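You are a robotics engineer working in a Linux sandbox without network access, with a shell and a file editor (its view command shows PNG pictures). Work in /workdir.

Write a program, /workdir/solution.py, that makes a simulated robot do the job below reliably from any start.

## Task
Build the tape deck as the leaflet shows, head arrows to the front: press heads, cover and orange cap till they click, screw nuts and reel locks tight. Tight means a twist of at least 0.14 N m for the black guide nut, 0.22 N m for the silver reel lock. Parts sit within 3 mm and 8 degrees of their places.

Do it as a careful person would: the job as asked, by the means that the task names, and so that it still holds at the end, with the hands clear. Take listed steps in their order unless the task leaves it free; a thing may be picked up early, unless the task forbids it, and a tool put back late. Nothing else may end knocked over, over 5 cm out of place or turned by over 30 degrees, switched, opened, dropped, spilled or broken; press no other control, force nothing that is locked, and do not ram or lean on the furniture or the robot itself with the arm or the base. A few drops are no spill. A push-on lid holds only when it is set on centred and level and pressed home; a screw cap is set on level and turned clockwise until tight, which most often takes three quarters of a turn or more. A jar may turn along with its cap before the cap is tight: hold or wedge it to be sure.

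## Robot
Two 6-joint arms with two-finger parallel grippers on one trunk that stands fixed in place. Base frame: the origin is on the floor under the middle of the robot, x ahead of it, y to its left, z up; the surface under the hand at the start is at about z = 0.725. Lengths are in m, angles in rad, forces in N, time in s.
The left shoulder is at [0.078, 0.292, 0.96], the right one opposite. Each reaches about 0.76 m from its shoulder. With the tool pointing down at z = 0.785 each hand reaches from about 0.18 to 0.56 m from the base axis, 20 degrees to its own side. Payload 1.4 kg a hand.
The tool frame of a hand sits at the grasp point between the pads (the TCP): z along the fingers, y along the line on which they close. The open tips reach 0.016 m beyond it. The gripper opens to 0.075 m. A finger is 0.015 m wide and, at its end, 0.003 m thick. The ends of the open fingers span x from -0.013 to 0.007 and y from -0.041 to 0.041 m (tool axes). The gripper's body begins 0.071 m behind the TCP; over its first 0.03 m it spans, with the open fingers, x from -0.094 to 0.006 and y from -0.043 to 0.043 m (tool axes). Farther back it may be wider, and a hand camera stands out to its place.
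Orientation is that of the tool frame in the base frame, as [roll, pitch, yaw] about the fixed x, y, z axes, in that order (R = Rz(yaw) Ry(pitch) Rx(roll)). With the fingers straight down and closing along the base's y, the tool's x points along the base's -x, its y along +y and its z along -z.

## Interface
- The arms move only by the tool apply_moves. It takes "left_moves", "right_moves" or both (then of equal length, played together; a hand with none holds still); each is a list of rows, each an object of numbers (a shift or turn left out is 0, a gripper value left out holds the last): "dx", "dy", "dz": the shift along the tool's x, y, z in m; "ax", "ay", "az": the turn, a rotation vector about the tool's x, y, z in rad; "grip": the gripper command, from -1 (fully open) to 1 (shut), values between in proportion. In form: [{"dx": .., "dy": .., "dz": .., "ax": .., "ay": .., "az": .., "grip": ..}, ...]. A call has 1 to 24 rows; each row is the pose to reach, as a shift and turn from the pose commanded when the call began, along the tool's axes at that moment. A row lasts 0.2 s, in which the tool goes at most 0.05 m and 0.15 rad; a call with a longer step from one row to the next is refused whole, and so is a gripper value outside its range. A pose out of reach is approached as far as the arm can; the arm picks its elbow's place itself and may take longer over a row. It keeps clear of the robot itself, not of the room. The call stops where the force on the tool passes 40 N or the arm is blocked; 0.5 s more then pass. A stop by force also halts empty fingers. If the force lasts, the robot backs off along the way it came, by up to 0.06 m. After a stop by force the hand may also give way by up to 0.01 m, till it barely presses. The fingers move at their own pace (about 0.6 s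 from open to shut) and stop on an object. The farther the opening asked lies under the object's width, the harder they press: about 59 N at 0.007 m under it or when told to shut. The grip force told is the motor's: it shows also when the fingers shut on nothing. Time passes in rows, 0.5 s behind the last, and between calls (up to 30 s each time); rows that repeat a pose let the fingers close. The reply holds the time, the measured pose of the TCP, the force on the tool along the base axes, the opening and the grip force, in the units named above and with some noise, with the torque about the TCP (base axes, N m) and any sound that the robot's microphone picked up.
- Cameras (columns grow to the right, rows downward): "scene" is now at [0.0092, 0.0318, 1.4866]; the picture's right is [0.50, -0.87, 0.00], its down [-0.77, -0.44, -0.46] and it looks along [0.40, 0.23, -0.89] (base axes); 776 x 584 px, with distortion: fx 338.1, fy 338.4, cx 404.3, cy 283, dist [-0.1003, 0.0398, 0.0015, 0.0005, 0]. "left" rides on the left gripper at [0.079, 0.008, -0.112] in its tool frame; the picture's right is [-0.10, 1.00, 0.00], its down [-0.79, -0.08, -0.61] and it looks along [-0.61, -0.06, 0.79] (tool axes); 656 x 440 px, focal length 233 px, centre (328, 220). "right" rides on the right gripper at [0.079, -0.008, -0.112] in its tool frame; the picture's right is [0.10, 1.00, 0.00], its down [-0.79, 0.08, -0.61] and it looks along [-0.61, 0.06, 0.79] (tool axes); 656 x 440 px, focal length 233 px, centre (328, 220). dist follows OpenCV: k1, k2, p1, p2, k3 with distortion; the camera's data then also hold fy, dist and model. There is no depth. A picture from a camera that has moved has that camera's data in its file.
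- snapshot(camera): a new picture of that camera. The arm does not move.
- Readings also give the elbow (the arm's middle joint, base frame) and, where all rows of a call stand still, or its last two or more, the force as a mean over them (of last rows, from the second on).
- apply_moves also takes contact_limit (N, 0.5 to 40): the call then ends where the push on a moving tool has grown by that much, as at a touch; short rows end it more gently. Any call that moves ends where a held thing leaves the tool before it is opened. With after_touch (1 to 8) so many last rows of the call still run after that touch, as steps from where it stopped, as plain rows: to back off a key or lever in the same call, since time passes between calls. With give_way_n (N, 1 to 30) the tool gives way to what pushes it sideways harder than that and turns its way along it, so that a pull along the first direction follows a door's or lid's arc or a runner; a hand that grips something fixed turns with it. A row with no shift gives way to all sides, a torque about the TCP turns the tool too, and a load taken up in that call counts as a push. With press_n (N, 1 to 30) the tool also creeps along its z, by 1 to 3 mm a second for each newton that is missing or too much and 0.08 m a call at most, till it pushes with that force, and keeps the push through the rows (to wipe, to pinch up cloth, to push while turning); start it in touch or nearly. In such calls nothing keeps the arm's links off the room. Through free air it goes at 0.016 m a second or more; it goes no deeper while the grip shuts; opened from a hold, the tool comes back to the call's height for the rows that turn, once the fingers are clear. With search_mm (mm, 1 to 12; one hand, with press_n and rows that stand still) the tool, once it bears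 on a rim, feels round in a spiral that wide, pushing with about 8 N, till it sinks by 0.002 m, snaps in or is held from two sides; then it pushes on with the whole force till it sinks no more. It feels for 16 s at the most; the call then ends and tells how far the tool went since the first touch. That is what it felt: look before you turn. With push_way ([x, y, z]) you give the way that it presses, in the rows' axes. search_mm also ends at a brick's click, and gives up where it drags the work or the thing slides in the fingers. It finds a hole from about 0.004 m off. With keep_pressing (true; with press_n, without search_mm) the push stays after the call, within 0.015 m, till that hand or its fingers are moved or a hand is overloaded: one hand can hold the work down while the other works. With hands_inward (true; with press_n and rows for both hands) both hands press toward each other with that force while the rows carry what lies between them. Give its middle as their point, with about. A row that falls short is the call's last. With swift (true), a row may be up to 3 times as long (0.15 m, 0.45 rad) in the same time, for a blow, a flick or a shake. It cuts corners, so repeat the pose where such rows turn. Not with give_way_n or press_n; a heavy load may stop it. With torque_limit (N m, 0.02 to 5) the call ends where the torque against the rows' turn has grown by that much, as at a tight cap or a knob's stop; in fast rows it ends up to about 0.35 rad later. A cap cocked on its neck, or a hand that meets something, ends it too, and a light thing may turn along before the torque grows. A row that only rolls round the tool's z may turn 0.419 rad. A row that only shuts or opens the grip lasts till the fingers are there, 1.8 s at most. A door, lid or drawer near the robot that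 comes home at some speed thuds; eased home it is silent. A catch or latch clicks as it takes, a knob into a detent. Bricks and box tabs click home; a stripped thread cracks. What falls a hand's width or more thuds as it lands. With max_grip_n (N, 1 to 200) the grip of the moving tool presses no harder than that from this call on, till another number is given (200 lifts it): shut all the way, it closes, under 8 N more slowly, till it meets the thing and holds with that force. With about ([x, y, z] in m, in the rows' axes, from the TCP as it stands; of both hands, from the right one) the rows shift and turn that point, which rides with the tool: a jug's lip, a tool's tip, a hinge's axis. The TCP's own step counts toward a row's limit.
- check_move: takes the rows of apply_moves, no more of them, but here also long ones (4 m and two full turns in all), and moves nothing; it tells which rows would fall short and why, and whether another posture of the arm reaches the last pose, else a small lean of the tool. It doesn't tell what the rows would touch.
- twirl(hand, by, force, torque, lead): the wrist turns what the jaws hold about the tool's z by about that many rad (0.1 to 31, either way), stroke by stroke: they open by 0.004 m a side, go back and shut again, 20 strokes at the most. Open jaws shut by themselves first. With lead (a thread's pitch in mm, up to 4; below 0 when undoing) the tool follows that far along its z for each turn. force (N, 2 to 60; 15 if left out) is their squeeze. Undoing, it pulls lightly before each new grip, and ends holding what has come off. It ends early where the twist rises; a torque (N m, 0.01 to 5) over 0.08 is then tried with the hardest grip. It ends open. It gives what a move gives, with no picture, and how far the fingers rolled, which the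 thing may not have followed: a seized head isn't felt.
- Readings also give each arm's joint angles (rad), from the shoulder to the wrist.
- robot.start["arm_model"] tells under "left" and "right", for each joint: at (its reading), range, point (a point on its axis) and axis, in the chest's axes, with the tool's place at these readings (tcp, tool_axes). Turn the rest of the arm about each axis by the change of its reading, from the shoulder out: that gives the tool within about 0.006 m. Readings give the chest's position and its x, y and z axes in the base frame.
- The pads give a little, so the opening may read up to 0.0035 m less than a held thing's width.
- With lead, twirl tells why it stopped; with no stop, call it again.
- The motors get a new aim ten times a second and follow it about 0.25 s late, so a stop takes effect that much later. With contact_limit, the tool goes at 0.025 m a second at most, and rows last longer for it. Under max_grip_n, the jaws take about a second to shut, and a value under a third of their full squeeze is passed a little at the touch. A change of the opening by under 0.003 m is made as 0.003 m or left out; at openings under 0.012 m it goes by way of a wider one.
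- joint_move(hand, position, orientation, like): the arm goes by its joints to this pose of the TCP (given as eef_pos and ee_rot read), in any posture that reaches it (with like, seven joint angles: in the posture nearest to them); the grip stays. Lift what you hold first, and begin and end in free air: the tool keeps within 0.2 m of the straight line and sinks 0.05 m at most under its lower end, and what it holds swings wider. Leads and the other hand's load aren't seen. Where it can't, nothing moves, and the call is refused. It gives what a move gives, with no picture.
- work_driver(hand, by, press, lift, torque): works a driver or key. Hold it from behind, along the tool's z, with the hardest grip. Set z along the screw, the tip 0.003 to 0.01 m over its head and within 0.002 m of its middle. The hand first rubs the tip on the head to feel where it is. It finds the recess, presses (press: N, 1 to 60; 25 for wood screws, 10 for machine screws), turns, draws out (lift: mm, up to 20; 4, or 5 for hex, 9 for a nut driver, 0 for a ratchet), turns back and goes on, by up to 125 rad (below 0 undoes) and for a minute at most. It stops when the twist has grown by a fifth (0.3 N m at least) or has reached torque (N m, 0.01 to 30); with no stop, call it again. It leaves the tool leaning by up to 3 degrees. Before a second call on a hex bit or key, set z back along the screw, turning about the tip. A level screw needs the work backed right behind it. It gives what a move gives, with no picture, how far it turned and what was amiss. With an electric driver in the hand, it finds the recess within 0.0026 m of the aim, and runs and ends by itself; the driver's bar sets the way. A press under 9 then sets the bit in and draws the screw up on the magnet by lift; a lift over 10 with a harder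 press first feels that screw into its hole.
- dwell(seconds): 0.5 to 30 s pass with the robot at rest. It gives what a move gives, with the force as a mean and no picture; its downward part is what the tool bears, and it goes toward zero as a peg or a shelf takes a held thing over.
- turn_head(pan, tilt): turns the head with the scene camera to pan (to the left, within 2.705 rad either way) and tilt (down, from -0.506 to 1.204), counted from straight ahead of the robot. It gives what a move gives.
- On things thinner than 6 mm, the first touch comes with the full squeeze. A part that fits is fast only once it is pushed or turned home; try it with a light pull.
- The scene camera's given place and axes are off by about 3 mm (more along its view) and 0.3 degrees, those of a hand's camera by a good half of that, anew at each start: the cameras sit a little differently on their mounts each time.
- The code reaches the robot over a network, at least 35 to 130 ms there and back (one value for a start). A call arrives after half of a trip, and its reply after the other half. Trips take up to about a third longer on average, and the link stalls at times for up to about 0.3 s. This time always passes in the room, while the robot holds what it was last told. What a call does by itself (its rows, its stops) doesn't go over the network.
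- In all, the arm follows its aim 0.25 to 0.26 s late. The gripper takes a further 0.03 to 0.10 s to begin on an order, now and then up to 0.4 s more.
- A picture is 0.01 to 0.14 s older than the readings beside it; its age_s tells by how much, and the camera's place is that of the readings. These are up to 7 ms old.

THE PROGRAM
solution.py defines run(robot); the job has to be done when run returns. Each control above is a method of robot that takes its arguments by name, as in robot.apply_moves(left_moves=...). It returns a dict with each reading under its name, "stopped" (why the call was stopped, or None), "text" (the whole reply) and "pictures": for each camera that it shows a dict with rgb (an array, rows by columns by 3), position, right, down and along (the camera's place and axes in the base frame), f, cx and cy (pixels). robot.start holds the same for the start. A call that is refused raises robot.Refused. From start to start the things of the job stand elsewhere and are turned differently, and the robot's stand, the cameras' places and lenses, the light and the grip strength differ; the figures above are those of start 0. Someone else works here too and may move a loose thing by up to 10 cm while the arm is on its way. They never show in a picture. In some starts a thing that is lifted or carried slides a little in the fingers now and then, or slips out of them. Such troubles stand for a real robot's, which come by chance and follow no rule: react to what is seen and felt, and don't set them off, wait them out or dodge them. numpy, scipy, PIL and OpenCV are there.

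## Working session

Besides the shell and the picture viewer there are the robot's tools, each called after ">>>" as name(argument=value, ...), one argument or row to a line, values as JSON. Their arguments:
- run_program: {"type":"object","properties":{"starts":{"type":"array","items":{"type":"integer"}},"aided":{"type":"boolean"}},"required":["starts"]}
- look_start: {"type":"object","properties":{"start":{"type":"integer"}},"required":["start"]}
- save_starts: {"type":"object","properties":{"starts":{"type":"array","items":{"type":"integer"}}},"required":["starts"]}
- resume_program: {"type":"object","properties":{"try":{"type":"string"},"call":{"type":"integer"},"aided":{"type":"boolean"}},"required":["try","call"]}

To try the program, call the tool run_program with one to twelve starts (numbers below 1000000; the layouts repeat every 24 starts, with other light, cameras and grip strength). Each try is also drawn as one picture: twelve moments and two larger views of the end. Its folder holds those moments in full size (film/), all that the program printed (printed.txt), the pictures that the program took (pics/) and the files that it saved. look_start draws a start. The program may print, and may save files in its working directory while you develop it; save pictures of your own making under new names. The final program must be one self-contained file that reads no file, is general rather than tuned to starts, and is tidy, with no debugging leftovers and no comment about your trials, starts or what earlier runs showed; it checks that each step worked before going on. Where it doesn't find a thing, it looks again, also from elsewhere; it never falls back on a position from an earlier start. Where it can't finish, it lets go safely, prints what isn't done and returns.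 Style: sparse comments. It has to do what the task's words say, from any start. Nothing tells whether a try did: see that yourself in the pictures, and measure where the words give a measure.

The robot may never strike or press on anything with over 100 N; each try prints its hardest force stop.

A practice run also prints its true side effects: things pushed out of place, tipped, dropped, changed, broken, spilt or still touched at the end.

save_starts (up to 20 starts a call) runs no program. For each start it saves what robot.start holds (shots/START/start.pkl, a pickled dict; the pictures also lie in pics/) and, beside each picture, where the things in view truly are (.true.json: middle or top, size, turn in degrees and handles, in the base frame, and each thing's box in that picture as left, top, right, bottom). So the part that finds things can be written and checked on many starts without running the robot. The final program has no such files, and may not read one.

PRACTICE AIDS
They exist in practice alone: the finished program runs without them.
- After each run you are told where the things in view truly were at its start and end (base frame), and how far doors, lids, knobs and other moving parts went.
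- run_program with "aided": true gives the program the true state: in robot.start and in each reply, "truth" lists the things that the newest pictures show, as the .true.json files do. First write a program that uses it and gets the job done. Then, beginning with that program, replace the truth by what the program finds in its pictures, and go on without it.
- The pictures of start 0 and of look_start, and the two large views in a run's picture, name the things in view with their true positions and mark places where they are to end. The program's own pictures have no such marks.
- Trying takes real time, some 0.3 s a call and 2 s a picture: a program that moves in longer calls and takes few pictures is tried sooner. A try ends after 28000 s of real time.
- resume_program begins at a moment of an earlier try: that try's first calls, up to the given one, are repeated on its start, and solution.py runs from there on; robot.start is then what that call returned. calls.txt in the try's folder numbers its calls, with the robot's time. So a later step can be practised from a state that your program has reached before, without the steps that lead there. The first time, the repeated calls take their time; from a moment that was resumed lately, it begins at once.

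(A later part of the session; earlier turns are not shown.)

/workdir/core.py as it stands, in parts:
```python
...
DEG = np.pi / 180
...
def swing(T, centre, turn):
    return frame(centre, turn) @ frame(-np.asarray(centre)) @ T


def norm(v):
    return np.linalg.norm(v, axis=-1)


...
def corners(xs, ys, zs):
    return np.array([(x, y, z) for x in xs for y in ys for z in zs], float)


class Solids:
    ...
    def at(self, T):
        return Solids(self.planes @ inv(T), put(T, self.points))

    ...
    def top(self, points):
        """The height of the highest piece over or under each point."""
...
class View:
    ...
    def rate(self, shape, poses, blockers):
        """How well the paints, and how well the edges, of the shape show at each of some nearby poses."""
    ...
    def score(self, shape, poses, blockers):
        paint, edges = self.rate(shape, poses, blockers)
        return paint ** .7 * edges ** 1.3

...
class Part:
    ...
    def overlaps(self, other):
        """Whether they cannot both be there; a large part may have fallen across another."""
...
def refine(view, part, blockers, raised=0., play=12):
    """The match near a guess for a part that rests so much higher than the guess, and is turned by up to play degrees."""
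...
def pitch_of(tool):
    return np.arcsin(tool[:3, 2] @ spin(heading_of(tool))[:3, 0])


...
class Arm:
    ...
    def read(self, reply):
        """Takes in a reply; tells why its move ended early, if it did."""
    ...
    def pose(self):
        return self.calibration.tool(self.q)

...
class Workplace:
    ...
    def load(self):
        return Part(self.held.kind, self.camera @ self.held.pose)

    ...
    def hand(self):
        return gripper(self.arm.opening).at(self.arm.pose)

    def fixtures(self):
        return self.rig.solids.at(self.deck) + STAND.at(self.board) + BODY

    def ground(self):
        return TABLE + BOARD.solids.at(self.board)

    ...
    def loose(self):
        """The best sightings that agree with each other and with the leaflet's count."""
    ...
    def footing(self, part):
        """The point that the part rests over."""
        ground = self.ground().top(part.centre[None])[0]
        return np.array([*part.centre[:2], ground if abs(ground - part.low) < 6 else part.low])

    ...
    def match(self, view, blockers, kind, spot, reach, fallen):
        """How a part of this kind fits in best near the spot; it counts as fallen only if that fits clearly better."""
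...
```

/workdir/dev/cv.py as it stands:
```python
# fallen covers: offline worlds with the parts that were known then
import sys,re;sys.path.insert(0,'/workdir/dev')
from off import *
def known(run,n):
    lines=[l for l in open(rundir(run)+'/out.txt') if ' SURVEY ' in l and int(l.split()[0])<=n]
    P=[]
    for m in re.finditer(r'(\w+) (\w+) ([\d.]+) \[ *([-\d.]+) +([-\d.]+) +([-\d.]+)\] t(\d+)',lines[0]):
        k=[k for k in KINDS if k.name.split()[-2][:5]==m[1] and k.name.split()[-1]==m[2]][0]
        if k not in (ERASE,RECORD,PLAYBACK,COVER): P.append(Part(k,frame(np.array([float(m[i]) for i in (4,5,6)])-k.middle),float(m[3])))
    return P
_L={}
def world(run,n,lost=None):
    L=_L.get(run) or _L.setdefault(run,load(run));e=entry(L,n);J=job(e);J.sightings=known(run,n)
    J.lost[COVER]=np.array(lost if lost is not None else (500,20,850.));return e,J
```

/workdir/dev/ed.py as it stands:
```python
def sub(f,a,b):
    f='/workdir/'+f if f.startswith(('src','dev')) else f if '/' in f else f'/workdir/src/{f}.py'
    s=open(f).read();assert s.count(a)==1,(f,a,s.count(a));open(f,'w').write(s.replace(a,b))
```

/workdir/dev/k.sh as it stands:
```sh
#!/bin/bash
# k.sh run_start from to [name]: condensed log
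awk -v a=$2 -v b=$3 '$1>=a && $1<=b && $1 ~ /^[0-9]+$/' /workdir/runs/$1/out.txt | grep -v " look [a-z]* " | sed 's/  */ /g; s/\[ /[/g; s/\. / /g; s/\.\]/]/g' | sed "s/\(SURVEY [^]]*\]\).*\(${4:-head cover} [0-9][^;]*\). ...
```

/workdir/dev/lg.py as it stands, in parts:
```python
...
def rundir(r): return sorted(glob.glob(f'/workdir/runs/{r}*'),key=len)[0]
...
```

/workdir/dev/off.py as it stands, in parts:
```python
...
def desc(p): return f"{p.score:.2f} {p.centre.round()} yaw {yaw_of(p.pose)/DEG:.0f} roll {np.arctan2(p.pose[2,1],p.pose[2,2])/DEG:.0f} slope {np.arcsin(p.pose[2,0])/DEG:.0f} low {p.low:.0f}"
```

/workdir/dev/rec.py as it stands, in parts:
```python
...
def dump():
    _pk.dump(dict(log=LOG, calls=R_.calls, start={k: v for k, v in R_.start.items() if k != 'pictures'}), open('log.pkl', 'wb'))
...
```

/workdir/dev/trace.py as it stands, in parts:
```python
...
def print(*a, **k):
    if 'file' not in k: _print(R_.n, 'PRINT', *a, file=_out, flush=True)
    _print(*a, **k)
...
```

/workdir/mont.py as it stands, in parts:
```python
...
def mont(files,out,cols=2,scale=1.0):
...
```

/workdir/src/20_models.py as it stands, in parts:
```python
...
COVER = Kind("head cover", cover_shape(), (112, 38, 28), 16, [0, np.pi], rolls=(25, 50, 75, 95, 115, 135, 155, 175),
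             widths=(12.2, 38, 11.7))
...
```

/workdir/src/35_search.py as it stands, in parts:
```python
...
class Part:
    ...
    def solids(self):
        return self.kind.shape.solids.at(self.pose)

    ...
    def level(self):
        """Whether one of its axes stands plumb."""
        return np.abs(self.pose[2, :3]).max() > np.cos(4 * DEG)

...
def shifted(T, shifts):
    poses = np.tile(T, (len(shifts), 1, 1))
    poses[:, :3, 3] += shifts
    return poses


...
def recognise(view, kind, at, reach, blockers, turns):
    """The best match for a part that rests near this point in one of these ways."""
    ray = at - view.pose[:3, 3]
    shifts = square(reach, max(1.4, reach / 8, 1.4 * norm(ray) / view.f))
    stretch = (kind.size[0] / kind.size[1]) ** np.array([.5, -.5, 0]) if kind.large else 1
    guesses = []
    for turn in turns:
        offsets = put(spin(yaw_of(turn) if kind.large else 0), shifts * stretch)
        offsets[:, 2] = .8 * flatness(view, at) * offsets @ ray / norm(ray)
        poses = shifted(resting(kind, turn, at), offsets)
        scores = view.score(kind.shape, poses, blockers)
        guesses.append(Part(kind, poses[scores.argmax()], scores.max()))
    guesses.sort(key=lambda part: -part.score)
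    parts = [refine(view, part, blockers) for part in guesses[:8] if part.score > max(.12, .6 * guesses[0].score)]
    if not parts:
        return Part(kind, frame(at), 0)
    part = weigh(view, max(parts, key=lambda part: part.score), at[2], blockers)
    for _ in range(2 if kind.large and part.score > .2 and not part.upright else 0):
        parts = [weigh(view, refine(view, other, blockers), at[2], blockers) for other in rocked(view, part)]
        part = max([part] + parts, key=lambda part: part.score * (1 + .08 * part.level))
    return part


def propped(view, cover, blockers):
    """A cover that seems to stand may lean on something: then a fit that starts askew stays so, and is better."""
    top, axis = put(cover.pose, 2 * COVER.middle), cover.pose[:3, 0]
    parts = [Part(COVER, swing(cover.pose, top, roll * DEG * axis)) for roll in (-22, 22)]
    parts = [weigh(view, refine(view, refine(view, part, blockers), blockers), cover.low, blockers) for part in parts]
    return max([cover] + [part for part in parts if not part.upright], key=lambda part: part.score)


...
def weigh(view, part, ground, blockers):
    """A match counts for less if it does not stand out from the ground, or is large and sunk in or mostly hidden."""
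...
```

>>> run_program(
  starts=[0,1,2,8,17,11,28,29,30,33,34,36],
  aided=true,
)

```text
start 0: the program ran to its end; ended at 224 s after 81 calls; force stops 0; side effects: none; picture: runs/023_start0/film.png
truly, at the start (base frame, m): bare tape deck middle [0.51, 0.27, 0.784], turned -90.0 degrees; brass spacer middle [0.293, 0.45, 0.73], turned -158.0 degrees; guide roller middle [0.316, 0.558, 0.733], turned -145.0 degrees; brass spacer middle [0.324, 0.001, 0.73], turned -128.0 degrees; guide roller middle [0.309, -0.069, 0.733], turned 176.0 degrees; capstan sleeve middle [0.453, 0.058, 0.748], turned -90.0 degrees; rubber pinch roller middle [0.453, 0.007, 0.744], turned -90.0 degrees; full silver reel middle [0.605, 0.538, 0.748], turned -90.0 degrees; empty gold reel middle [0.605, 0.002, 0.748], turned -90.0 degrees; black guide nut middle [0.386, 0.584, 0.743], turned 160.0 degrees; silver reel lock middle [0.455, 0.592, 0.744], turned -90.0 degrees; black guide nut middle [0.398, -0.051, 0.743], turned -90.0 degrees; silver reel lock middle [0.455, -0.052, 0.744], turned -90.0 degrees; black erase head middle [0.51, 0.537, 0.747], turned -78.0 degrees; red record head middle [0.51, 0.589, 0.747], turned -105.0 degrees; green playback head middle [0.51, 0.485, 0.747], turned -82.0 degrees
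truly, at the end (base frame, m): bare tape deck middle [0.51, 0.27, 0.784], turned -90.0 degrees; brass spacer middle [0.293, 0.45, 0.73], turned -158.0 degrees; guide roller middle [0.316, 0.558, 0.733], turned -145.0 degrees; brass spacer middle [0.324, 0.001, 0.73], turned -128.0 degrees; guide roller middle [0.309, -0.069, 0.733], turned 176.0 degrees; capstan sleeve middle [0.453, 0.058, 0.748], turned -90.0 degrees; rubber pinch roller middle [0.453, 0.007, 0.744], turned -90.0 degrees; full silver reel middle [0.605, 0.538, 0.748], turned -90.0 degrees; empty gold reel middle [0.605, 0.002, 0.748], turned -90.0 degrees; black guide nut middle [0.386, 0.584, 0.743], turned 160.0 degrees; silver reel lock middle [0.455, 0.592, 0.744], turned -90.0 degrees; black guide nut middle [0.398, -0.051, 0.743], turned -90.0 degrees; silver reel lock middle [0.455, -0.052, 0.744], turned -90.0 degrees; black erase head middle [0.51, 0.537, 0.747], turned -78.0 degrees; red record head middle [0.51, 0.589, 0.747], turned -105.0 degrees; green playback head middle [0.51, 0.485, 0.747], turned -82.0 degrees
head cover: test drop
failed []
todo 0

start 1: the program ran to its end; ended at 205 s after 82 calls; force stops 0; side effects: none; picture: runs/023_start1/film.png
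truly, at the start (base frame, m): bare tape deck middle [0.51, 0.27, 0.784], turned -90.0 degrees; brass spacer middle [0.376, 0.509, 0.742], turned 116.0 degrees; guide roller middle [0.319, 0.615, 0.733], turned -6.0 degrees; brass spacer middle [0.408, -0.009, 0.742], turned -150.0 degrees; guide roller middle [0.324, -0.045, 0.733], turned -148.0 degrees; capstan sleeve middle [0.453, 0.058, 0.748], turned -90.0 degrees; rubber pinch roller middle [0.453, 0.007, 0.744], turned -90.0 degrees; full silver reel middle [0.605, 0.538, 0.748], turned -90.0 degrees; empty gold reel middle [0.605, 0.002, 0.748], turned -90.0 degrees; black guide nut middle [0.398, 0.591, 0.743], turned -90.0 degrees; silver reel lock middle [0.455, 0.592, 0.744], turned -90.0 degrees; black guide nut middle [0.398, -0.051, 0.743], turned -90.0 degrees; silver reel lock middle [0.455, -0.052, 0.744], turned -90.0 degrees; black erase head middle [0.499, 0.538, 0.747], turned 1.0 degrees; red record head middle [0.51, 0.589, 0.747], turned -105.0 degrees; green playback head middle [0.51, 0.485, 0.747], turned -82.0 degrees
truly, at the end (base frame, m): bare tape deck middle [0.51, 0.27, 0.784], turned -90.0 degrees; brass spacer middle [0.376, 0.509, 0.742], turned 116.0 degrees; guide roller middle [0.319, 0.615, 0.733], turned -6.0 degrees; brass spacer middle [0.408, -0.009, 0.742], turned -150.0 degrees; guide roller middle [0.324, -0.045, 0.733], turned -148.0 degrees; capstan sleeve middle [0.453, 0.058, 0.748], turned -90.0 degrees; rubber pinch roller middle [0.453, 0.007, 0.744], turned -90.0 degrees; full silver reel middle [0.605, 0.538, 0.748], turned -90.0 degrees; empty gold reel middle [0.605, 0.002, 0.748], turned -90.0 degrees; black guide nut middle [0.398, 0.591, 0.743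], turned -90.0 degrees; silver reel lock middle [0.455, 0.592, 0.744], turned -90.0 degrees; black guide nut middle [0.398, -0.051, 0.743], turned -90.0 degrees; silver reel lock middle [0.455, -0.052, 0.744], turned -90.0 degrees; black erase head middle [0.499, 0.538, 0.747], turned 1.0 degrees; red record head middle [0.51, 0.589, 0.747], turned -105.0 degrees; green playback head middle [0.51, 0.485, 0.747], turned -82.0 degrees
head cover: test drop
failed []
todo 0

start 2: the program ran to its end; ended at 418 s after 122 calls; force stops 0; side effects: none; picture: runs/023_start2/film.png
truly, at the start (base frame, m): bare tape deck middle [0.51, 0.27, 0.784], turned -90.0 degrees; brass spacer middle [0.408, 0.706, 0.73], turned 107.0 degrees; guide roller middle [0.348, 0.506, 0.738], turned 94.0 degrees; brass spacer middle [0.314, 0.059, 0.73], turned 112.0 degrees; guide roller middle [0.352, -0.111, 0.733], turned 88.0 degrees; capstan sleeve middle [0.453, 0.058, 0.748], turned -90.0 degrees; rubber pinch roller middle [0.453, 0.007, 0.744], turned -90.0 degrees; full silver reel middle [0.605, 0.538, 0.748], turned -90.0 degrees; empty gold reel middle [0.605, 0.002, 0.748], turned -90.0 degrees; black guide nut middle [0.398, 0.591, 0.743], turned -90.0 degrees; silver reel lock middle [0.455, 0.592, 0.744], turned -90.0 degrees; black guide nut middle [0.398, -0.051, 0.743], turned -90.0 degrees; silver reel lock middle [0.455, -0.052, 0.744], turned -90.0 degrees; black erase head middle [0.51, 0.537, 0.747], turned -78.0 degrees; red record head middle [0.51, 0.589, 0.747], turned -105.0 degrees; green playback head middle [0.51, 0.485, 0.747], turned -82.0 degrees
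truly, at the end (base frame, m): bare tape deck middle [0.51, 0.27, 0.784], turned -90.0 degrees; brass spacer middle [0.408, 0.706, 0.73], turned 107.0 degrees; guide roller middle [0.348, 0.506, 0.738], turned 94.0 degrees; brass spacer middle [0.314, 0.059, 0.73], turned 112.0 degrees; guide roller middle [0.352, -0.111, 0.733], turned 88.0 degrees; capstan sleeve middle [0.453, 0.058, 0.748], turned -90.0 degrees; rubber pinch roller middle [0.453, 0.007, 0.744], turned -90.0 degrees; full silver reel middle [0.605, 0.538, 0.748], turned -90.0 degrees; empty gold reel middle [0.605, 0.002, 0.748], turned -90.0 degrees; black guide nut middle [0.398, 0.591, 0.743], turned -90.0 degrees; silver reel lock middle [0.455, 0.592, 0.744], turned -90.0 degrees; black guide nut middle [0.398, -0.051, 0.743], turned -90.0 degrees; silver reel lock middle [0.455, -0.052, 0.744], turned -90.0 degrees; black erase head middle [0.51, 0.537, 0.747], turned -78.0 degrees; red record head middle [0.51, 0.589, 0.747], turned -105.0 degrees; green playback head middle [0.51, 0.485, 0.747], turned -82.0 degrees
head cover: test drop
failed []
todo 0

start 8: the program ran to its end; ended at 334 s after 106 calls; force stops 0; side effects: none; picture: runs/023_start8/film.png
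truly, at the start (base frame, m): bare tape deck middle [0.51, 0.27, 0.784], turned -90.0 degrees; brass spacer middle [0.299, 0.459, 0.73], turned -175.0 degrees; guide roller middle [0.315, 0.602, 0.733], turned -24.0 degrees; brass spacer middle [0.326, -0.141, 0.73], turned 46.0 degrees; guide roller middle [0.315, -0.091, 0.733], turned 19.0 degrees; capstan sleeve middle [0.654, 0.1, 0.748], turned -77.0 degrees; rubber pinch roller middle [0.453, 0.007, 0.744], turned -90.0 degrees; full silver reel middle [0.605, 0.538, 0.748], turned -90.0 degrees; empty gold reel middle [0.605, 0.002, 0.748], turned -90.0 degrees; black guide nut middle [0.398, 0.591, 0.743], turned -90.0 degrees; silver reel lock middle [0.455, 0.592, 0.744], turned -90.0 degrees; black guide nut middle [0.398, -0.051, 0.743], turned -90.0 degrees; silver reel lock middle [0.455, -0.052, 0.744], turned -90.0 degrees; black erase head middle [0.494, 0.534, 0.747], turned 107.0 degrees; red record head middle [0.51, 0.589, 0.747], turned -105.0 degrees; green playback head middle [0.51, 0.485, 0.747], turned -82.0 degrees
truly, at the end (base frame, m): bare tape deck middle [0.51, 0.27, 0.784], turned -90.0 degrees; brass spacer middle [0.299, 0.459, 0.73], turned -175.0 degrees; guide roller middle [0.315, 0.602, 0.733], turned -24.0 degrees; brass spacer middle [0.326, -0.141, 0.73], turned 46.0 degrees; guide roller middle [0.315, -0.091, 0.733], turned 19.0 degrees; capstan sleeve middle [0.654, 0.1, 0.748], turned -77.0 degrees; rubber pinch roller middle [0.453, 0.007, 0.744], turned -90.0 degrees; full silver reel middle [0.605, 0.538, 0.748], turned -90.0 degrees; empty gold reel middle [0.605, 0.002, 0.748], turned -90.0 degrees; black guide nut middle [0.398, 0.591, 0.743], turned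 -90.0 degrees; silver reel lock middle [0.455, 0.592, 0.744], turned -90.0 degrees; black guide nut middle [0.398, -0.051, 0.743], turned -90.0 degrees; silver reel lock middle [0.455, -0.052, 0.744], turned -90.0 degrees; black erase head middle [0.494, 0.534, 0.747], turned 107.0 degrees; red record head middle [0.51, 0.589, 0.747], turned -105.0 degrees; green playback head middle [0.51, 0.485, 0.747], turned -82.0 degrees
head cover: test drop
failed []
todo 0

start 17: the program ran to its end; ended at 861 s after 156 calls; force stops 0; side effects: none; picture: runs/023_start17/film.png
truly, at the start (base frame, m): bare tape deck middle [0.51, 0.27, 0.784], turned -90.0 degrees; brass spacer middle [0.296, 0.449, 0.73], turned 5.0 degrees; guide roller middle [0.306, 0.616, 0.733], turned -141.0 degrees; brass spacer middle [0.276, -0.103, 0.73], turned -27.0 degrees; guide roller middle [0.305, 0.029, 0.733], turned -78.0 degrees; capstan sleeve middle [0.453, 0.058, 0.748], turned -90.0 degrees; rubber pinch roller middle [0.453, 0.007, 0.744], turned -90.0 degrees; full silver reel middle [0.605, 0.538, 0.748], turned -90.0 degrees; empty gold reel middle [0.605, 0.002, 0.748], turned -90.0 degrees; black guide nut middle [0.383, 0.596, 0.743], turned -10.0 degrees; silver reel lock middle [0.455, 0.592, 0.744], turned -90.0 degrees; black guide nut middle [0.398, -0.051, 0.743], turned -90.0 degrees; silver reel lock middle [0.455, -0.052, 0.744], turned -90.0 degrees; black erase head middle [0.51, 0.537, 0.747], turned -78.0 degrees; red record head middle [0.51, 0.589, 0.747], turned -105.0 degrees; green playback head middle [0.498, 0.493, 0.747], turned 175.0 degrees
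truly, at the end (base frame, m): bare tape deck middle [0.51, 0.27, 0.784], turned -90.0 degrees; brass spacer middle [0.296, 0.449, 0.73], turned 5.0 degrees; guide roller middle [0.306, 0.616, 0.733], turned -141.0 degrees; brass spacer middle [0.276, -0.103, 0.73], turned -27.0 degrees; guide roller middle [0.305, 0.029, 0.733], turned -78.0 degrees; capstan sleeve middle [0.453, 0.058, 0.748], turned -90.0 degrees; rubber pinch roller middle [0.453, 0.007, 0.744], turned -90.0 degrees; full silver reel middle [0.605, 0.538, 0.748], turned -90.0 degrees; empty gold reel middle [0.605, 0.002, 0.748], turned -90.0 degrees; black guide nut middle [0.383, 0.596, 0.743], turned -10.0 degrees; silver reel lock middle [0.455, 0.592, 0.744], turned -90.0 degrees; black guide nut middle [0.398, -0.051, 0.743], turned -90.0 degrees; silver reel lock middle [0.455, -0.052, 0.744], turned -90.0 degrees; black erase head middle [0.51, 0.537, 0.747], turned -78.0 degrees; red record head middle [0.51, 0.589, 0.747], turned -105.0 degrees; green playback head middle [0.498, 0.493, 0.747], turned 175.0 degrees
head cover: test drop
failed []
todo 0

start 11: the program ran to its end; ended at 192 s after 76 calls; force stops 0; side effects: none; picture: runs/023_start11/film.png
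truly, at the start (base frame, m): bare tape deck middle [0.491, 0.364, 0.782], turned 0.0 degrees; brass spacer middle [0.308, 0.518, 0.73], turned 2.0 degrees; guide roller middle [0.302, 0.657, 0.733], turned 51.0 degrees; brass spacer middle [0.274, 0.132, 0.73], turned -105.0 degrees; guide roller middle [0.347, 0.155, 0.733], turned 81.0 degrees; capstan sleeve middle [0.453, 0.108, 0.748], turned -90.0 degrees; rubber pinch roller middle [0.457, 0.151, 0.744], turned 116.0 degrees; full silver reel middle [0.605, 0.588, 0.748], turned -90.0 degrees; empty gold reel middle [0.605, 0.052, 0.748], turned -90.0 degrees; black guide nut middle [0.398, 0.641, 0.743], turned -90.0 degrees; silver reel lock middle [0.455, 0.642, 0.744], turned -90.0 degrees; black guide nut middle [0.398, -0.001, 0.743], turned -90.0 degrees; silver reel lock middle [0.455, -0.002, 0.744], turned -90.0 degrees; black erase head middle [0.51, 0.587, 0.747], turned -78.0 degrees; red record head middle [0.51, 0.639, 0.747], turned -105.0 degrees; green playback head middle [0.51, 0.535, 0.747], turned -82.0 degrees
truly, at the end (base frame, m): bare tape deck middle [0.491, 0.364, 0.782], turned 0.0 degrees; brass spacer middle [0.308, 0.518, 0.73], turned 2.0 degrees; guide roller middle [0.302, 0.657, 0.733], turned 51.0 degrees; brass spacer middle [0.274, 0.132, 0.73], turned -105.0 degrees; guide roller middle [0.347, 0.155, 0.733], turned 81.0 degrees; capstan sleeve middle [0.453, 0.108, 0.748], turned -90.0 degrees; rubber pinch roller middle [0.457, 0.151, 0.744], turned 116.0 degrees; full silver reel middle [0.605, 0.588, 0.748], turned -90.0 degrees; empty gold reel middle [0.605, 0.052, 0.748], turned -90.0 degrees; black guide nut middle [0.398, 0.641, 0.743], turned -90.0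 degrees; silver reel lock middle [0.455, 0.642, 0.744], turned -90.0 degrees; black guide nut middle [0.398, -0.001, 0.743], turned -90.0 degrees; silver reel lock middle [0.455, -0.002, 0.744], turned -90.0 degrees; black erase head middle [0.51, 0.587, 0.747], turned -78.0 degrees; red record head middle [0.51, 0.639, 0.747], turned -105.0 degrees; green playback head middle [0.51, 0.535, 0.747], turned -82.0 degrees
head cover: test drop
failed []
todo 0

start 28: the program ran to its end; ended at 406 s after 89 calls; force stops 0; side effects: none; picture: runs/023_start28/film.png
truly, at the start (base frame, m): bare tape deck middle [0.51, 0.32, 0.784], turned -90.0 degrees; brass spacer middle [0.356, 0.594, 0.73], turned 148.0 degrees; guide roller middle [0.32, 0.535, 0.733], turned -52.0 degrees; brass spacer middle [0.27, 0.131, 0.73], turned -19.0 degrees; guide roller middle [0.31, 0.063, 0.733], turned -123.0 degrees; capstan sleeve middle [0.453, 0.108, 0.748], turned -90.0 degrees; rubber pinch roller middle [0.453, 0.057, 0.744], turned -90.0 degrees; full silver reel middle [0.605, 0.588, 0.748], turned -90.0 degrees; empty gold reel middle [0.605, 0.052, 0.748], turned -90.0 degrees; black guide nut middle [0.398, 0.641, 0.743], turned -90.0 degrees; silver reel lock middle [0.455, 0.642, 0.744], turned -90.0 degrees; black guide nut middle [0.398, -0.001, 0.743], turned -90.0 degrees; silver reel lock middle [0.455, -0.002, 0.744], turned -90.0 degrees; black erase head middle [0.51, 0.587, 0.747], turned -78.0 degrees; red record head middle [0.51, 0.639, 0.747], turned -105.0 degrees; green playback head middle [0.512, 0.52, 0.747], turned -36.0 degrees
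truly, at the end (base frame, m): bare tape deck middle [0.51, 0.32, 0.784], turned -90.0 degrees; brass spacer middle [0.356, 0.594, 0.73], turned 148.0 degrees; guide roller middle [0.32, 0.535, 0.733], turned -52.0 degrees; brass spacer middle [0.27, 0.131, 0.73], turned -19.0 degrees; guide roller middle [0.31, 0.063, 0.733], turned -123.0 degrees; capstan sleeve middle [0.453, 0.108, 0.748], turned -90.0 degrees; rubber pinch roller middle [0.453, 0.057, 0.744], turned -90.0 degrees; full silver reel middle [0.605, 0.588, 0.748], turned -90.0 degrees; empty gold reel middle [0.605, 0.052, 0.748], turned -90.0 degrees; black guide nut middle [0.398, 0.641, 0.743], turned -90.0 degrees; silver reel lock middle [0.455, 0.642, 0.744], turned -90.0 degrees; black guide nut middle [0.398, -0.001, 0.743], turned -90.0 degrees; silver reel lock middle [0.455, -0.002, 0.744], turned -90.0 degrees; black erase head middle [0.51, 0.587, 0.747], turned -78.0 degrees; red record head middle [0.51, 0.639, 0.747], turned -105.0 degrees; green playback head middle [0.512, 0.52, 0.747], turned -36.0 degrees
head cover: test drop
failed []
todo 0

start 29: the program ran to its end; ended at 338 s after 108 calls; force stops 0; side effects: none; picture: runs/023_start29/film.png
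truly, at the start (base frame, m): bare tape deck middle [0.51, 0.27, 0.784], turned -90.0 degrees; brass spacer middle [0.314, 0.553, 0.73], turned 166.0 degrees; guide roller middle [0.351, 0.525, 0.738], turned -89.0 degrees; brass spacer middle [0.213, 0.077, 0.73], turned 47.0 degrees; guide roller middle [0.353, -0.051, 0.733], turned -83.0 degrees; capstan sleeve middle [0.453, 0.058, 0.748], turned -90.0 degrees; rubber pinch roller middle [0.453, 0.007, 0.744], turned -90.0 degrees; full silver reel middle [0.605, 0.538, 0.748], turned -90.0 degrees; empty gold reel middle [0.605, 0.002, 0.748], turned -90.0 degrees; black guide nut middle [0.384, 0.607, 0.743], turned 178.0 degrees; silver reel lock middle [0.455, 0.592, 0.744], turned -90.0 degrees; black guide nut middle [0.398, -0.051, 0.743], turned -90.0 degrees; silver reel lock middle [0.455, -0.052, 0.744], turned -90.0 degrees; black erase head middle [0.51, 0.537, 0.747], turned -78.0 degrees; red record head middle [0.51, 0.589, 0.747], turned -105.0 degrees; green playback head middle [0.51, 0.485, 0.747], turned -82.0 degrees
truly, at the end (base frame, m): bare tape deck middle [0.51, 0.27, 0.784], turned -90.0 degrees; brass spacer middle [0.314, 0.553, 0.73], turned 166.0 degrees; guide roller middle [0.351, 0.525, 0.738], turned -89.0 degrees; brass spacer middle [0.213, 0.077, 0.73], turned 47.0 degrees; guide roller middle [0.353, -0.051, 0.733], turned -83.0 degrees; capstan sleeve middle [0.453, 0.058, 0.748], turned -90.0 degrees; rubber pinch roller middle [0.453, 0.007, 0.744], turned -90.0 degrees; full silver reel middle [0.605, 0.538, 0.748], turned -90.0 degrees; empty gold reel middle [0.605, 0.002, 0.748], turned -90.0 degrees; black guide nut middle [0.384, 0.607, 0.743], turned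 178.0 degrees; silver reel lock middle [0.455, 0.592, 0.744], turned -90.0 degrees; black guide nut middle [0.398, -0.051, 0.743], turned -90.0 degrees; silver reel lock middle [0.455, -0.052, 0.744], turned -90.0 degrees; black erase head middle [0.51, 0.537, 0.747], turned -78.0 degrees; red record head middle [0.51, 0.589, 0.747], turned -105.0 degrees; green playback head middle [0.51, 0.485, 0.747], turned -82.0 degrees
head cover: test drop
failed []
todo 0

start 30: the program ran to its end; ended at 384 s after 120 calls; force stops 0; side effects: none; picture: runs/023_start30/film.png
truly, at the start (base frame, m): bare tape deck middle [0.51, 0.32, 0.784], turned -90.0 degrees; brass spacer middle [0.327, 0.492, 0.73], turned -29.0 degrees; guide roller middle [0.342, 0.706, 0.733], turned -29.0 degrees; brass spacer middle [0.215, 0.094, 0.73], turned -135.0 degrees; guide roller middle [0.36, 0.046, 0.74], turned -92.0 degrees; capstan sleeve middle [0.453, 0.108, 0.748], turned -90.0 degrees; rubber pinch roller middle [0.453, 0.057, 0.744], turned -90.0 degrees; full silver reel middle [0.605, 0.588, 0.748], turned -90.0 degrees; empty gold reel middle [0.605, 0.052, 0.748], turned -90.0 degrees; black guide nut middle [0.398, 0.641, 0.743], turned -90.0 degrees; silver reel lock middle [0.455, 0.642, 0.744], turned -90.0 degrees; black guide nut middle [0.398, -0.001, 0.743], turned -90.0 degrees; silver reel lock middle [0.455, -0.002, 0.744], turned -90.0 degrees; black erase head middle [0.51, 0.587, 0.747], turned -78.0 degrees; red record head middle [0.514, 0.624, 0.747], turned 96.0 degrees; green playback head middle [0.51, 0.535, 0.747], turned -82.0 degrees
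truly, at the end (base frame, m): bare tape deck middle [0.51, 0.32, 0.784], turned -90.0 degrees; brass spacer middle [0.327, 0.492, 0.73], turned -29.0 degrees; guide roller middle [0.342, 0.706, 0.733], turned -29.0 degrees; brass spacer middle [0.215, 0.094, 0.73], turned -135.0 degrees; guide roller middle [0.36, 0.046, 0.74], turned -92.0 degrees; capstan sleeve middle [0.453, 0.108, 0.748], turned -90.0 degrees; rubber pinch roller middle [0.453, 0.057, 0.744], turned -90.0 degrees; full silver reel middle [0.605, 0.588, 0.748], turned -90.0 degrees; empty gold reel middle [0.605, 0.052, 0.748], turned -90.0 degrees; black guide nut middle [0.398, 0.641, 0.743], turned -90.0 degrees; silver reel lock middle [0.455, 0.642, 0.744], turned -90.0 degrees; black guide nut middle [0.398, -0.001, 0.743], turned -90.0 degrees; silver reel lock middle [0.455, -0.002, 0.744], turned -90.0 degrees; black erase head middle [0.51, 0.587, 0.747], turned -78.0 degrees; red record head middle [0.514, 0.624, 0.747], turned 96.0 degrees; green playback head middle [0.51, 0.535, 0.747], turned -82.0 degrees
head cover: test drop
failed []
todo 0

start 33: the program ran to its end; ended at 291 s after 108 calls; force stops 0; side effects: none; picture: runs/023_start33/film.png
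truly, at the start (base frame, m): bare tape deck middle [0.51, 0.32, 0.784], turned -90.0 degrees; brass spacer middle [0.203, 0.603, 0.73], turned 70.0 degrees; guide roller middle [0.33, 0.602, 0.733], turned -5.0 degrees; brass spacer middle [0.371, 0.088, 0.742], turned -132.0 degrees; guide roller middle [0.318, 0.119, 0.733], turned 171.0 degrees; capstan sleeve middle [0.453, 0.108, 0.748], turned -90.0 degrees; rubber pinch roller middle [0.453, 0.057, 0.744], turned -90.0 degrees; full silver reel middle [0.605, 0.588, 0.748], turned -90.0 degrees; empty gold reel middle [0.605, 0.052, 0.748], turned -90.0 degrees; black guide nut middle [0.398, 0.641, 0.743], turned -90.0 degrees; silver reel lock middle [0.455, 0.642, 0.744], turned -90.0 degrees; black guide nut middle [0.398, -0.001, 0.743], turned -90.0 degrees; silver reel lock middle [0.455, -0.002, 0.744], turned -90.0 degrees; black erase head middle [0.51, 0.587, 0.747], turned -78.0 degrees; red record head middle [0.51, 0.624, 0.747], turned 175.0 degrees; green playback head middle [0.51, 0.535, 0.747], turned -82.0 degrees
truly, at the end (base frame, m): bare tape deck middle [0.51, 0.32, 0.784], turned -90.0 degrees; brass spacer middle [0.203, 0.603, 0.73], turned 70.0 degrees; guide roller middle [0.33, 0.602, 0.733], turned -5.0 degrees; brass spacer middle [0.371, 0.088, 0.742], turned -132.0 degrees; guide roller middle [0.318, 0.119, 0.733], turned 171.0 degrees; capstan sleeve middle [0.453, 0.108, 0.748], turned -90.0 degrees; rubber pinch roller middle [0.453, 0.057, 0.744], turned -90.0 degrees; full silver reel middle [0.605, 0.588, 0.748], turned -90.0 degrees; empty gold reel middle [0.605, 0.052, 0.748], turned -90.0 degrees; black guide nut middle [0.398, 0.641, 0.743], turned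 -90.0 degrees; silver reel lock middle [0.455, 0.642, 0.744], turned -90.0 degrees; black guide nut middle [0.398, -0.001, 0.743], turned -90.0 degrees; silver reel lock middle [0.451, 0.001, 0.744], turned -90.0 degrees; black erase head middle [0.51, 0.587, 0.747], turned -78.0 degrees; red record head middle [0.51, 0.624, 0.747], turned 175.0 degrees; green playback head middle [0.51, 0.535, 0.747], turned -82.0 degrees
head cover: test drop
failed []
todo 0

start 34: the program ran to its end; ended at 1138 s after 160 calls; force stops 0; side effects: none; picture: runs/023_start34/film.png
truly, at the start (base frame, m): bare tape deck middle [0.51, 0.27, 0.784], turned -90.0 degrees; brass spacer middle [0.191, 0.436, 0.73], turned -15.0 degrees; guide roller middle [0.335, 0.481, 0.733], turned 76.0 degrees; brass spacer middle [0.256, 0.01, 0.73], turned 140.0 degrees; guide roller middle [0.33, -0.055, 0.733], turned -5.0 degrees; capstan sleeve middle [0.453, 0.058, 0.748], turned -90.0 degrees; rubber pinch roller middle [0.453, 0.007, 0.744], turned -90.0 degrees; full silver reel middle [0.605, 0.538, 0.748], turned -90.0 degrees; empty gold reel middle [0.605, 0.002, 0.748], turned -90.0 degrees; black guide nut middle [0.394, 0.581, 0.743], turned -100.0 degrees; silver reel lock middle [0.455, 0.592, 0.744], turned -90.0 degrees; black guide nut middle [0.398, -0.051, 0.743], turned -90.0 degrees; silver reel lock middle [0.455, -0.052, 0.744], turned -90.0 degrees; black erase head middle [0.51, 0.537, 0.747], turned -78.0 degrees; red record head middle [0.51, 0.589, 0.747], turned -105.0 degrees; green playback head middle [0.51, 0.485, 0.747], turned -82.0 degrees
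truly, at the end (base frame, m): bare tape deck middle [0.51, 0.27, 0.784], turned -90.0 degrees; guide roller middle [0.335, 0.481, 0.733], turned 76.0 degrees; brass spacer middle [0.256, 0.01, 0.73], turned 140.0 degrees; guide roller middle [0.33, -0.055, 0.733], turned -5.0 degrees; capstan sleeve middle [0.453, 0.058, 0.748], turned -91.0 degrees; rubber pinch roller middle [0.466, -0.001, 0.744], turned -95.0 degrees; full silver reel middle [0.605, 0.538, 0.748], turned -90.0 degrees; empty gold reel middle [0.605, 0.002, 0.748], turned -90.0 degrees; black guide nut middle [0.394, 0.581, 0.743], turned -100.0 degrees; silver reel lock middle [0.455, 0.592, 0.744], turned -90.0 degrees; black guide nut middle [0.399, -0.052, 0.743], turned -90.0 degrees; silver reel lock middle [0.455, -0.052, 0.744], turned -90.0 degrees; black erase head middle [0.51, 0.537, 0.747], turned -78.0 degrees; red record head middle [0.51, 0.589, 0.747], turned -105.0 degrees; green playback head middle [0.51, 0.485, 0.747], turned -82.0 degrees; head cover middle [0.499, 0.013, 0.759], turned -105.0 degrees
head cover: test drop
head cover: it is not between the fingers
line 1537, in go
    stopped = self.arm.go(**options)
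  File "solution.py", line 1185, in go
    stopped = self.read(self.robot.apply_moves(**{self.side + "_moves": rows}, **options))
                        ~~~~~~~~~~~~~~~~~~~~~~^^^^^^^^^^^^^^^^^^^^^^^^^^^^^^^^^^^^^^^^^^^
  File "solution.py", line 2149, in g
    if s.clock > CAP_ or _time.process_time() > 900: raise TimeoutError('dev cap')
                                                     ^^^^^^^^^^^^^^^^^^^^^^^^^^^^^
TimeoutError: dev cap

start 36: the program ran to its end; ended at 739 s after 131 calls; force stops 0; side effects: none; picture: runs/023_start36/film.png
truly, at the start (base frame, m): bare tape deck middle [0.51, 0.27, 0.784], turned -90.0 degrees; brass spacer middle [0.372, 0.52, 0.742], turned -153.0 degrees; guide roller middle [0.32, 0.623, 0.733], turned 146.0 degrees; brass spacer middle [0.327, -0.117, 0.73], turned 52.0 degrees; guide roller middle [0.3, 0.007, 0.733], turned -112.0 degrees; capstan sleeve middle [0.464, 0.044, 0.748], turned 38.0 degrees; rubber pinch roller middle [0.453, 0.007, 0.744], turned -90.0 degrees; full silver reel middle [0.605, 0.538, 0.748], turned -90.0 degrees; empty gold reel middle [0.605, 0.002, 0.748], turned -90.0 degrees; black guide nut middle [0.398, 0.591, 0.743], turned -90.0 degrees; silver reel lock middle [0.455, 0.592, 0.744], turned -90.0 degrees; black guide nut middle [0.398, -0.051, 0.743], turned -90.0 degrees; silver reel lock middle [0.455, -0.052, 0.744], turned -90.0 degrees; black erase head middle [0.51, 0.537, 0.747], turned -78.0 degrees; red record head middle [0.51, 0.589, 0.747], turned -105.0 degrees; green playback head middle [0.51, 0.485, 0.747], turned -82.0 degrees
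truly, at the end (base frame, m): bare tape deck middle [0.51, 0.27, 0.784], turned -90.0 degrees; brass spacer middle [0.372, 0.52, 0.742], turned -153.0 degrees; guide roller middle [0.32, 0.623, 0.733], turned 146.0 degrees; brass spacer middle [0.327, -0.117, 0.73], turned 52.0 degrees; guide roller middle [0.3, 0.007, 0.733], turned -112.0 degrees; capstan sleeve middle [0.464, 0.044, 0.748], turned 38.0 degrees; rubber pinch roller middle [0.453, 0.007, 0.744], turned -90.0 degrees; full silver reel middle [0.605, 0.538, 0.748], turned -90.0 degrees; empty gold reel middle [0.605, 0.002, 0.748], turned -90.0 degrees; black guide nut middle [0.398, 0.591, 0.743], turned -90.0 degrees; silver reel lock middle [0.455, 0.592, 0.744], turned -90.0 degrees; black guide nut middle [0.398, -0.051, 0.743], turned -90.0 degrees; silver reel lock middle [0.455, -0.052, 0.744], turned -90.0 degrees; black erase head middle [0.51, 0.537, 0.747], turned -78.0 degrees; red record head middle [0.51, 0.589, 0.747], turned -105.0 degrees; green playback head middle [0.51, 0.485, 0.747], turned -82.0 degrees
head cover: test drop
failed []
todo 0
```

```bash
cd /workdir; for s in 34 17 36 28; do echo "-- $s"; n=$(grep "TESTDROP" runs/023_start$s/out.txt | head -1 | cut -d' ' -f1); dev/k.sh 023_start$s $n 900 "head cover" 95 | grep -v "load\|RESUME\|SITS\|PECK\|Trace\|test drop" | awk -v s=$s 's==34 || !/between/' | head -$([ $s = 34 ] && echo 34 || echo 14); done
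```

```text
-- 34
51 picked True 37.2 tips 17.56
51 TESTDROP 57 59
54 SETDOWN
65 inspect None at [297 603 754] was 0.70 
70 SURVEY [] head cover 0.57 [491 28 762] t147
72 inspect None at [491 28 762] was 0.57 
76 inspect None at [556 539 772] was 0.30 
110 SURVEY ['head cover'] head cover 0.35 [491 25 757] t148
113 inspect 0.54 moved [1.9 0.4 -0.1] t-e [-2 0.5 2.3] yaw 6 tilt 146/146 
116 inspect 0.48 moved [0.1 -1.1 -2.7] t-e [-2.2 1.6 5 ] yaw 3 tilt 146/142 
116 plan False [493 25 754] pitch -25 take 47 30 [-49 56 -4 -71 37 -61] place 35 30 [44 32 71 -
118 between 0.6 t-e [-3.9 0.3 4.6] yaw 3 tilt 146/143 miss [6.5 0.5 -2 ]
120 between 0.61 t-e [-3.6 0.7 5.8] yaw 3 tilt 146/144 miss [3.8 -2.1 -3.3]
122 between 0.63 t-e [-3.8 1.5 6.2] yaw 4 tilt 147/144 miss [2.1 -1.7 -4.3]
124 between 0.67 t-e [-3.9 1 6.4] yaw 4 tilt 147/144 miss [0.2 -0.2 -5.5]
127 between 0.19 t-e [0.2 0 4.9] yaw -3 tilt 152/144 miss [3.3 -2 -2.8]
129 between 0.17 t-e [0.7 -1.1 5.5] yaw -4 tilt 150/144 miss [0.8 -0.4 -2.3]
131 between 0.1 t-e [2.8 -2.8 5.8] yaw -1 tilt 148/144 miss [-1.1 3 -2.5]
133 PRINT head cover: it is not between the fingers
138 GIVEUP 0.34 [617 -118 757] 0
138 GIVEUP 0.28 [603 749 747] 151
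141 inspect None at [464 574 762] was 0.26 
160 PRINT line 1537, in go
160 END 1137.5 916.48
-- 17
46 picked True 37.0 tips 16.25
46 TESTDROP -39 66
49 SETDOWN
59 inspect None at [296 149 743] was 0.70 
61 SURVEY [] head cover 0.55 [524 5 762] t153
64 inspect None at [524 5 762] was 0.55 
66 inspect 0.30 moved [-8.5 0.8 -4.4] tilt 42 
68 inspect None at [603 -147 744] was 0.30 
99 SURVEY ['head cover'] head cover 0.40 [764 -110 747] t88
99 GIVEUP 0.4 [764 -110 747] 88
102 inspect 0.35 moved [-1.4 -5.1 -1.5] tilt 154 
102 plan False [528 -3 753] pitch 31 take 44 56 [-28 57 -17 -67 -24 -44] place 27 56 [-39 50 37
108 picked True 38.2 tips 7.43
108 SETDOWN
-- 36
31 picked True 37.3 tips 14.15
31 TESTDROP -50 61
34 SETDOWN
44 inspect None at [296 99 748] was 0.70 
46 SURVEY [] head cover 0.77 [553 -4 756] t177
48 inspect None at [553 -4 756] was 0.77 
48 GIVEUP 0.29 [650 -152 740] 0
77 SURVEY ['head cover'] head cover 0.45 [553 -3 758] t177
80 inspect 0.36 moved [-4.5 3.3 4.1] tilt 180 
80 plan False [548 -0 762] pitch 30 take 26 56 [-29 60 -24 -62 -18 -48] place 30 56 [-36 53 26 
92 picked False 38.1 tips -2.34
92 SETDOWN
101 inspect 0.79 moved [-0.1 -2.6 -3.4] tilt 90 
101 plan False [298 296 778] pitch -60 take 28 56 [41 54 28 -38 -45 41] place 25 56 [38 18 56 -
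-- 28
30 picked True 37.4 tips 16.38
30 TESTDROP 60 48
33 SETDOWN
44 inspect None at [248 600 760] was 0.70 
63 SURVEY [] head cover 0.67 [498 29 751] t0
65 inspect 0.83 moved [2.1 -3.6 0.3] tilt 0 
65 plan True [500 25 752] pitch 5 take 31 56 [-36 69 -46 -28 -6 -72] place 41 56 [3 28 14 -46 -
73 picked True 37.4 tips 16.65
84 !! apply {'heard': 'snap'}
84 CLICK True 2 'snap' [-1.4 0.6 0.2]
87 PRINT failed []
89 PRINT todo 0
89 END 406.3 256.27
```

```bash
cd /workdir && cat > /tmp/n.py <<'E'
import sys,pickle;sys.path.insert(0,'/workdir/dev')
from cv import *
ims=[];S={}
for run,ns,n,c in (('023_start34',(70,),72,(491,28)),('023_start17',(61,),64,(524,5)),('023_start36',(46,),48,(553,-4))):
    e,J=world(run,ns[0]);b=sum((o.solids for o in J.loose()),J.hand()+J.fixtures())
    p=J.match(J.view,b,COVER,np.array([*c,737.]),25,True);print(run,'survey',desc(p));ims.append(at(e,p.centre,[p],80))
    e,J=world(run,n);v=J.view;b=sum((o.solids for o in J.loose() if not o.overlaps(p)),J.hand()+J.fixtures())
    r=refine(v,p,b);m=J.match(v,b,COVER,J.footing(p),12,True);print('  pitch',pitch_of(e['tool'])/DEG,'footing',J.footing(p),'\n  track',desc(r),np.round(v.rate(COVER.shape,r.pose[None],b),2).ravel(),'\n  match',desc(m))
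    ims+=[at(e,p.centre,[r],80),at(e,p.centre,[m],80)];S[run]=(n,p.pose,p.score)
pickle.dump(S,open('/tmp/S.pkl','wb'));mont(ims,'/workdir/v/a.png',3)
E
python /tmp/n.py; python - <<'E'
import pickle,glob
for f in sorted(glob.glob('/workdir/runs/02[01]*/log.pkl')):
    L=pickle.load(open(f,'rb'));print([round(c[3]['left_finger_gap']*1e3,1) for c in L['calls'] if 'left the tool' in str(c[3].get('stopped'))],end=' ')
E
```

```text
023_start34 survey 0.58 [491.  28. 762.] yaw -110 roll 147 slope -1 low 739
  pitch -31.426941646719 footing [491.24  27.63 737.  ] 
  track 0.44 [491.  26. 760.] yaw -109 roll 144 slope -5 low 732 [1.   0.53] 
  match 0.32 [492.  27. 758.] yaw -116 roll 146 slope 7 low 729
023_start17 survey 0.55 [524.   5. 762.] yaw 102 roll 153 slope 1 low 739
  pitch 28.610384653782425 footing [523.94   4.81 737.  ] 
  track 0.45 [524.   3. 760.] yaw 102 roll 156 slope 4 low 736 [0.97 0.55] 
  match 0.38 [527.  -0. 754.] yaw 100 roll 154 slope -1 low 732
023_start36 survey 0.78 [553.  -4. 756.] yaw -84 roll -179 slope 3 low 739
  pitch 32.67158356208811 footing [553.06  -3.92 737.  ] 
  track 0.23 [552.  -5. 756.] yaw -84 roll 180 slope 0 low 742 [0.93 0.33] 
  match 0.28 [549.  -6. 760.] yaw -83 roll -180 slope 0 low 746
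[] [] [] [] [] [] [] [] [] [] [] [] [] [] [] [] [0.0] [] [] [] [] [0.0] [0.0, 0.0] [] 
```

View /workdir/v/a.png

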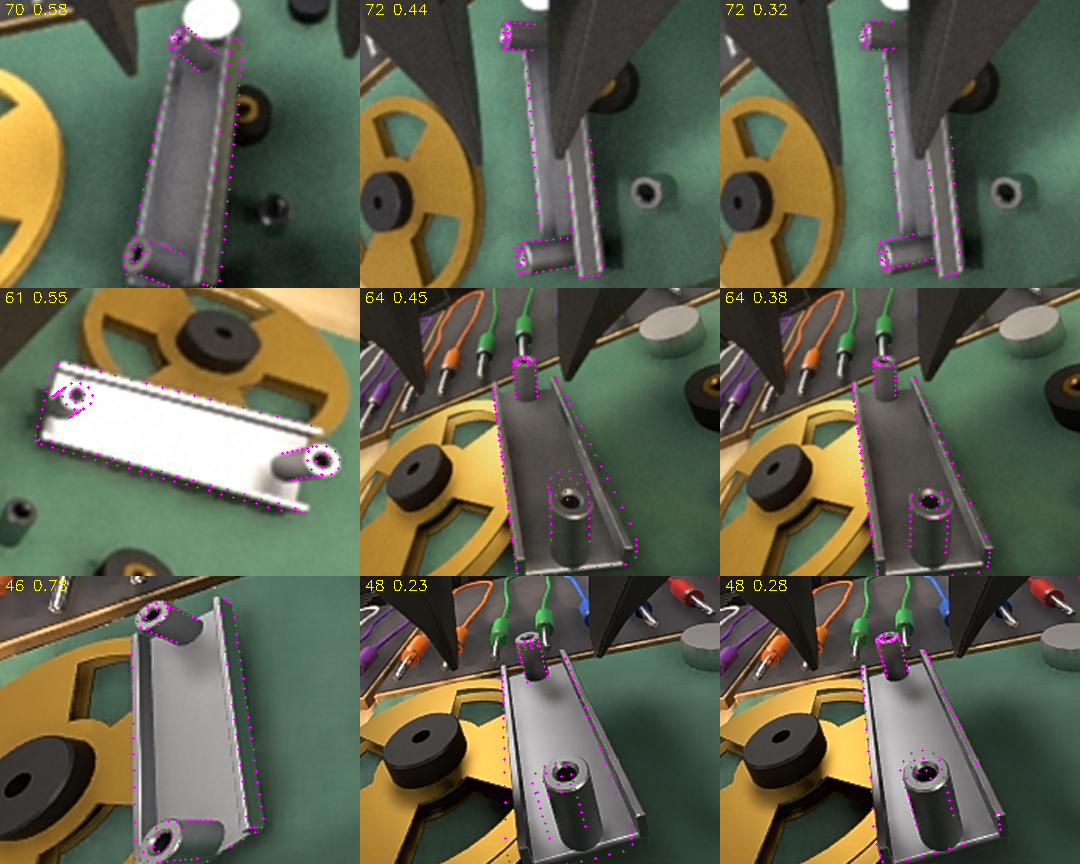

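```bash
cd /workdir && cp -r src /tmp/src_023 && python - <<'E'
import sys,re;sys.path.insert(0,'/workdir/dev')
from ed import sub
s=open('src/35_search.py').read()
a=s.index("    for _ in range(2 if kind.large and part.score > .2");b=s.index("def propped(")
s=s[:a]+'''    return rocked(view, part, at[2], blockers) if kind.large and part.score > .2 and not part.upright else part


def rocked(view, part, ground, blockers):
    """The best match round one for a large part, which may be propped up in any way."""
    turns = [(roll, 0, 0) for roll in (0, -20, -10, 10, 20)] + [(0, slope, 0) for slope in (-10, -5, 5, 10)]
    shifts = corners(*[np.arange(-3, 4) * norm(part.centre - view.pose[:3, 3]) / 100] * 3)
    for _ in range(2):
        parts = [part]
        for turn in turns:
            poses = shifted(swing(part.pose, part.centre, part.pose[:3, :3] @ turn * DEG), shifts)
            guess = Part(part.kind, poses[view.score(part.kind.shape, poses, blockers).argmax()])
            parts.append(weigh(view, refine(view, guess, blockers), ground, blockers))
        part = max(parts, key=lambda part: part.score * (1 + .08 * part.level))
    return part


'''+s[b:]
open('src/35_search.py','w').write(s)
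sub('35_search','np.cos(4 * DEG)','np.cos(2.5 * DEG)')
E
./build.sh dc; cat > /tmp/o.py <<'E'
import sys,pickle,re;sys.path.insert(0,'/workdir/dev')
from cv import *
# every cover inspect that followed a SURVEY: rebuild the sighting from the survey view, then track it
ims=[]
runs=['023_start34','023_start17','023_start36','022_start2','022_start8','022_start3','022_start0','022_start11','022_start23','023_start30','023_start33','023_start29']
for run in runs[int(sys.argv[1])::2]:
    L=load(run);on=False;sv=None;k=0
    for l in open(rundir(run)+'/out.txt'):
        if ' == ' in l: on='head cover' in l
        if not on: continue
        if ' SURVEY ' in l:
            m=re.search(r'head cover ([\d.]+) \[ *([-\d.]+) +([-\d.]+) +([-\d.]+)\]',l);sv=m and (int(l.split()[0]),float(m[1]),np.array([float(m[i]) for i in (2,3,4)]))
        elif 'GIVEUP' in l: sv=None
        elif ' inspect ' in l and sv and k<3:
            n=int(l.split()[0]);n0,sc,c=sv;sv=None
            if sc<.43: continue
            k+=1;e,J=world(run,n0);g=(J.ground()+J.rig.solids.at(J.deck)).top(c[None])[0]
            p=J.match(J.view,sum((o.solids for o in J.loose()),J.hand()+J.fixtures()),COVER,np.array([*c[:2],g]),12,True)
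            if p.score<.3 or norm(p.centre-c)>15: print(run,n,'no rebuild',sc,c,desc(p));continue
            e,J=world(run,n);v=J.view;b=sum((o.solids for o in J.loose() if not o.overlaps(p)),J.hand()+J.fixtures())
            t=time.time();r=rocked(v,Part(COVER,p.pose,0),g,b);t=time.time()-t;m=J.match(v,b,COVER,J.footing(p),12,True)
            print(run[2:].replace('start',''),n,f'was {sc}|',desc(p),'| track',desc(r),f'| match {m.score:.2f}',round(t,1),flush=True);ims.append(at(e,p.centre,[r],80,240))
pickle.dump(ims,open(f'/tmp/o{sys.argv[1]}.pkl','wb'))
E
(python /tmp/o.py 0 > /tmp/o0 2>&1 & python /tmp/o.py 1 > /tmp/o1 2>&1; wait); cat /tmp/o0 /tmp/o1 | sed 's/\. */ /g;s/0 \([0-9][0-9]\)/.\1/g; s/yaw //g; s/ low [0-9]*//g;s/roll /r/g;s/slope /s/g' | tr -s ' ' | cut -c1-140; python - <<'E'
import sys,pickle;sys.path.insert(0,'/workdir')
from mont import mont
mont(pickle.load(open('/tmp/o0.pkl','rb'))+pickle.load(open('/tmp/o1.pkl','rb')),'/workdir/v/a.png',6)
E
```

```text
Traceback (most recent call last):
 File "/tmp/o py", line 18, in <module>
 p=J match(J view,sum((o solids for o in J loose()),J hand()+J fixtures()),COVER,np array([*c[:2],g]),12,True)
 File "/workdir/core py", line 1654, in match
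 other = recognise(view, kind, spot, reach, blockers, turns)
 File "/workdir/core py", line 730, in recognise
 return rocked(view, part, at[2], blockers) if kind large and part score > 2 and not part upright else part
 ~~~~~~^^^^^^^^^^^^^^^^^^^^^^^^^^^^^
TypeError: rocked() takes 2 positional arguments but 4 were given
Traceback (most recent call last):
 File "/tmp/o py", line 18, in <module>
 p=J match(J view,sum((o solids for o in J loose()),J hand()+J fixtures()),COVER,np array([*c[:2],g]),12,True)
 File "/workdir/core py", line 1654, in match
 other = recognise(view, kind, spot, reach, blockers, turns)
 File "/workdir/core py", line 730, in recognise
 return rocked(view, part, at[2], blockers) if kind large and part score > 2 and not part upright else part
 ~~~~~~^^^^^^^^^^^^^^^^^^^^^^^^^^^^^
TypeError: rocked() takes 2 positional arguments but 4 were givenTraceback (most recent call last):
  File "<stdin>", line 3, in <module>
FileNotFoundError: [Errno 2] No such file or directory: '/tmp/o0.pkl'
```

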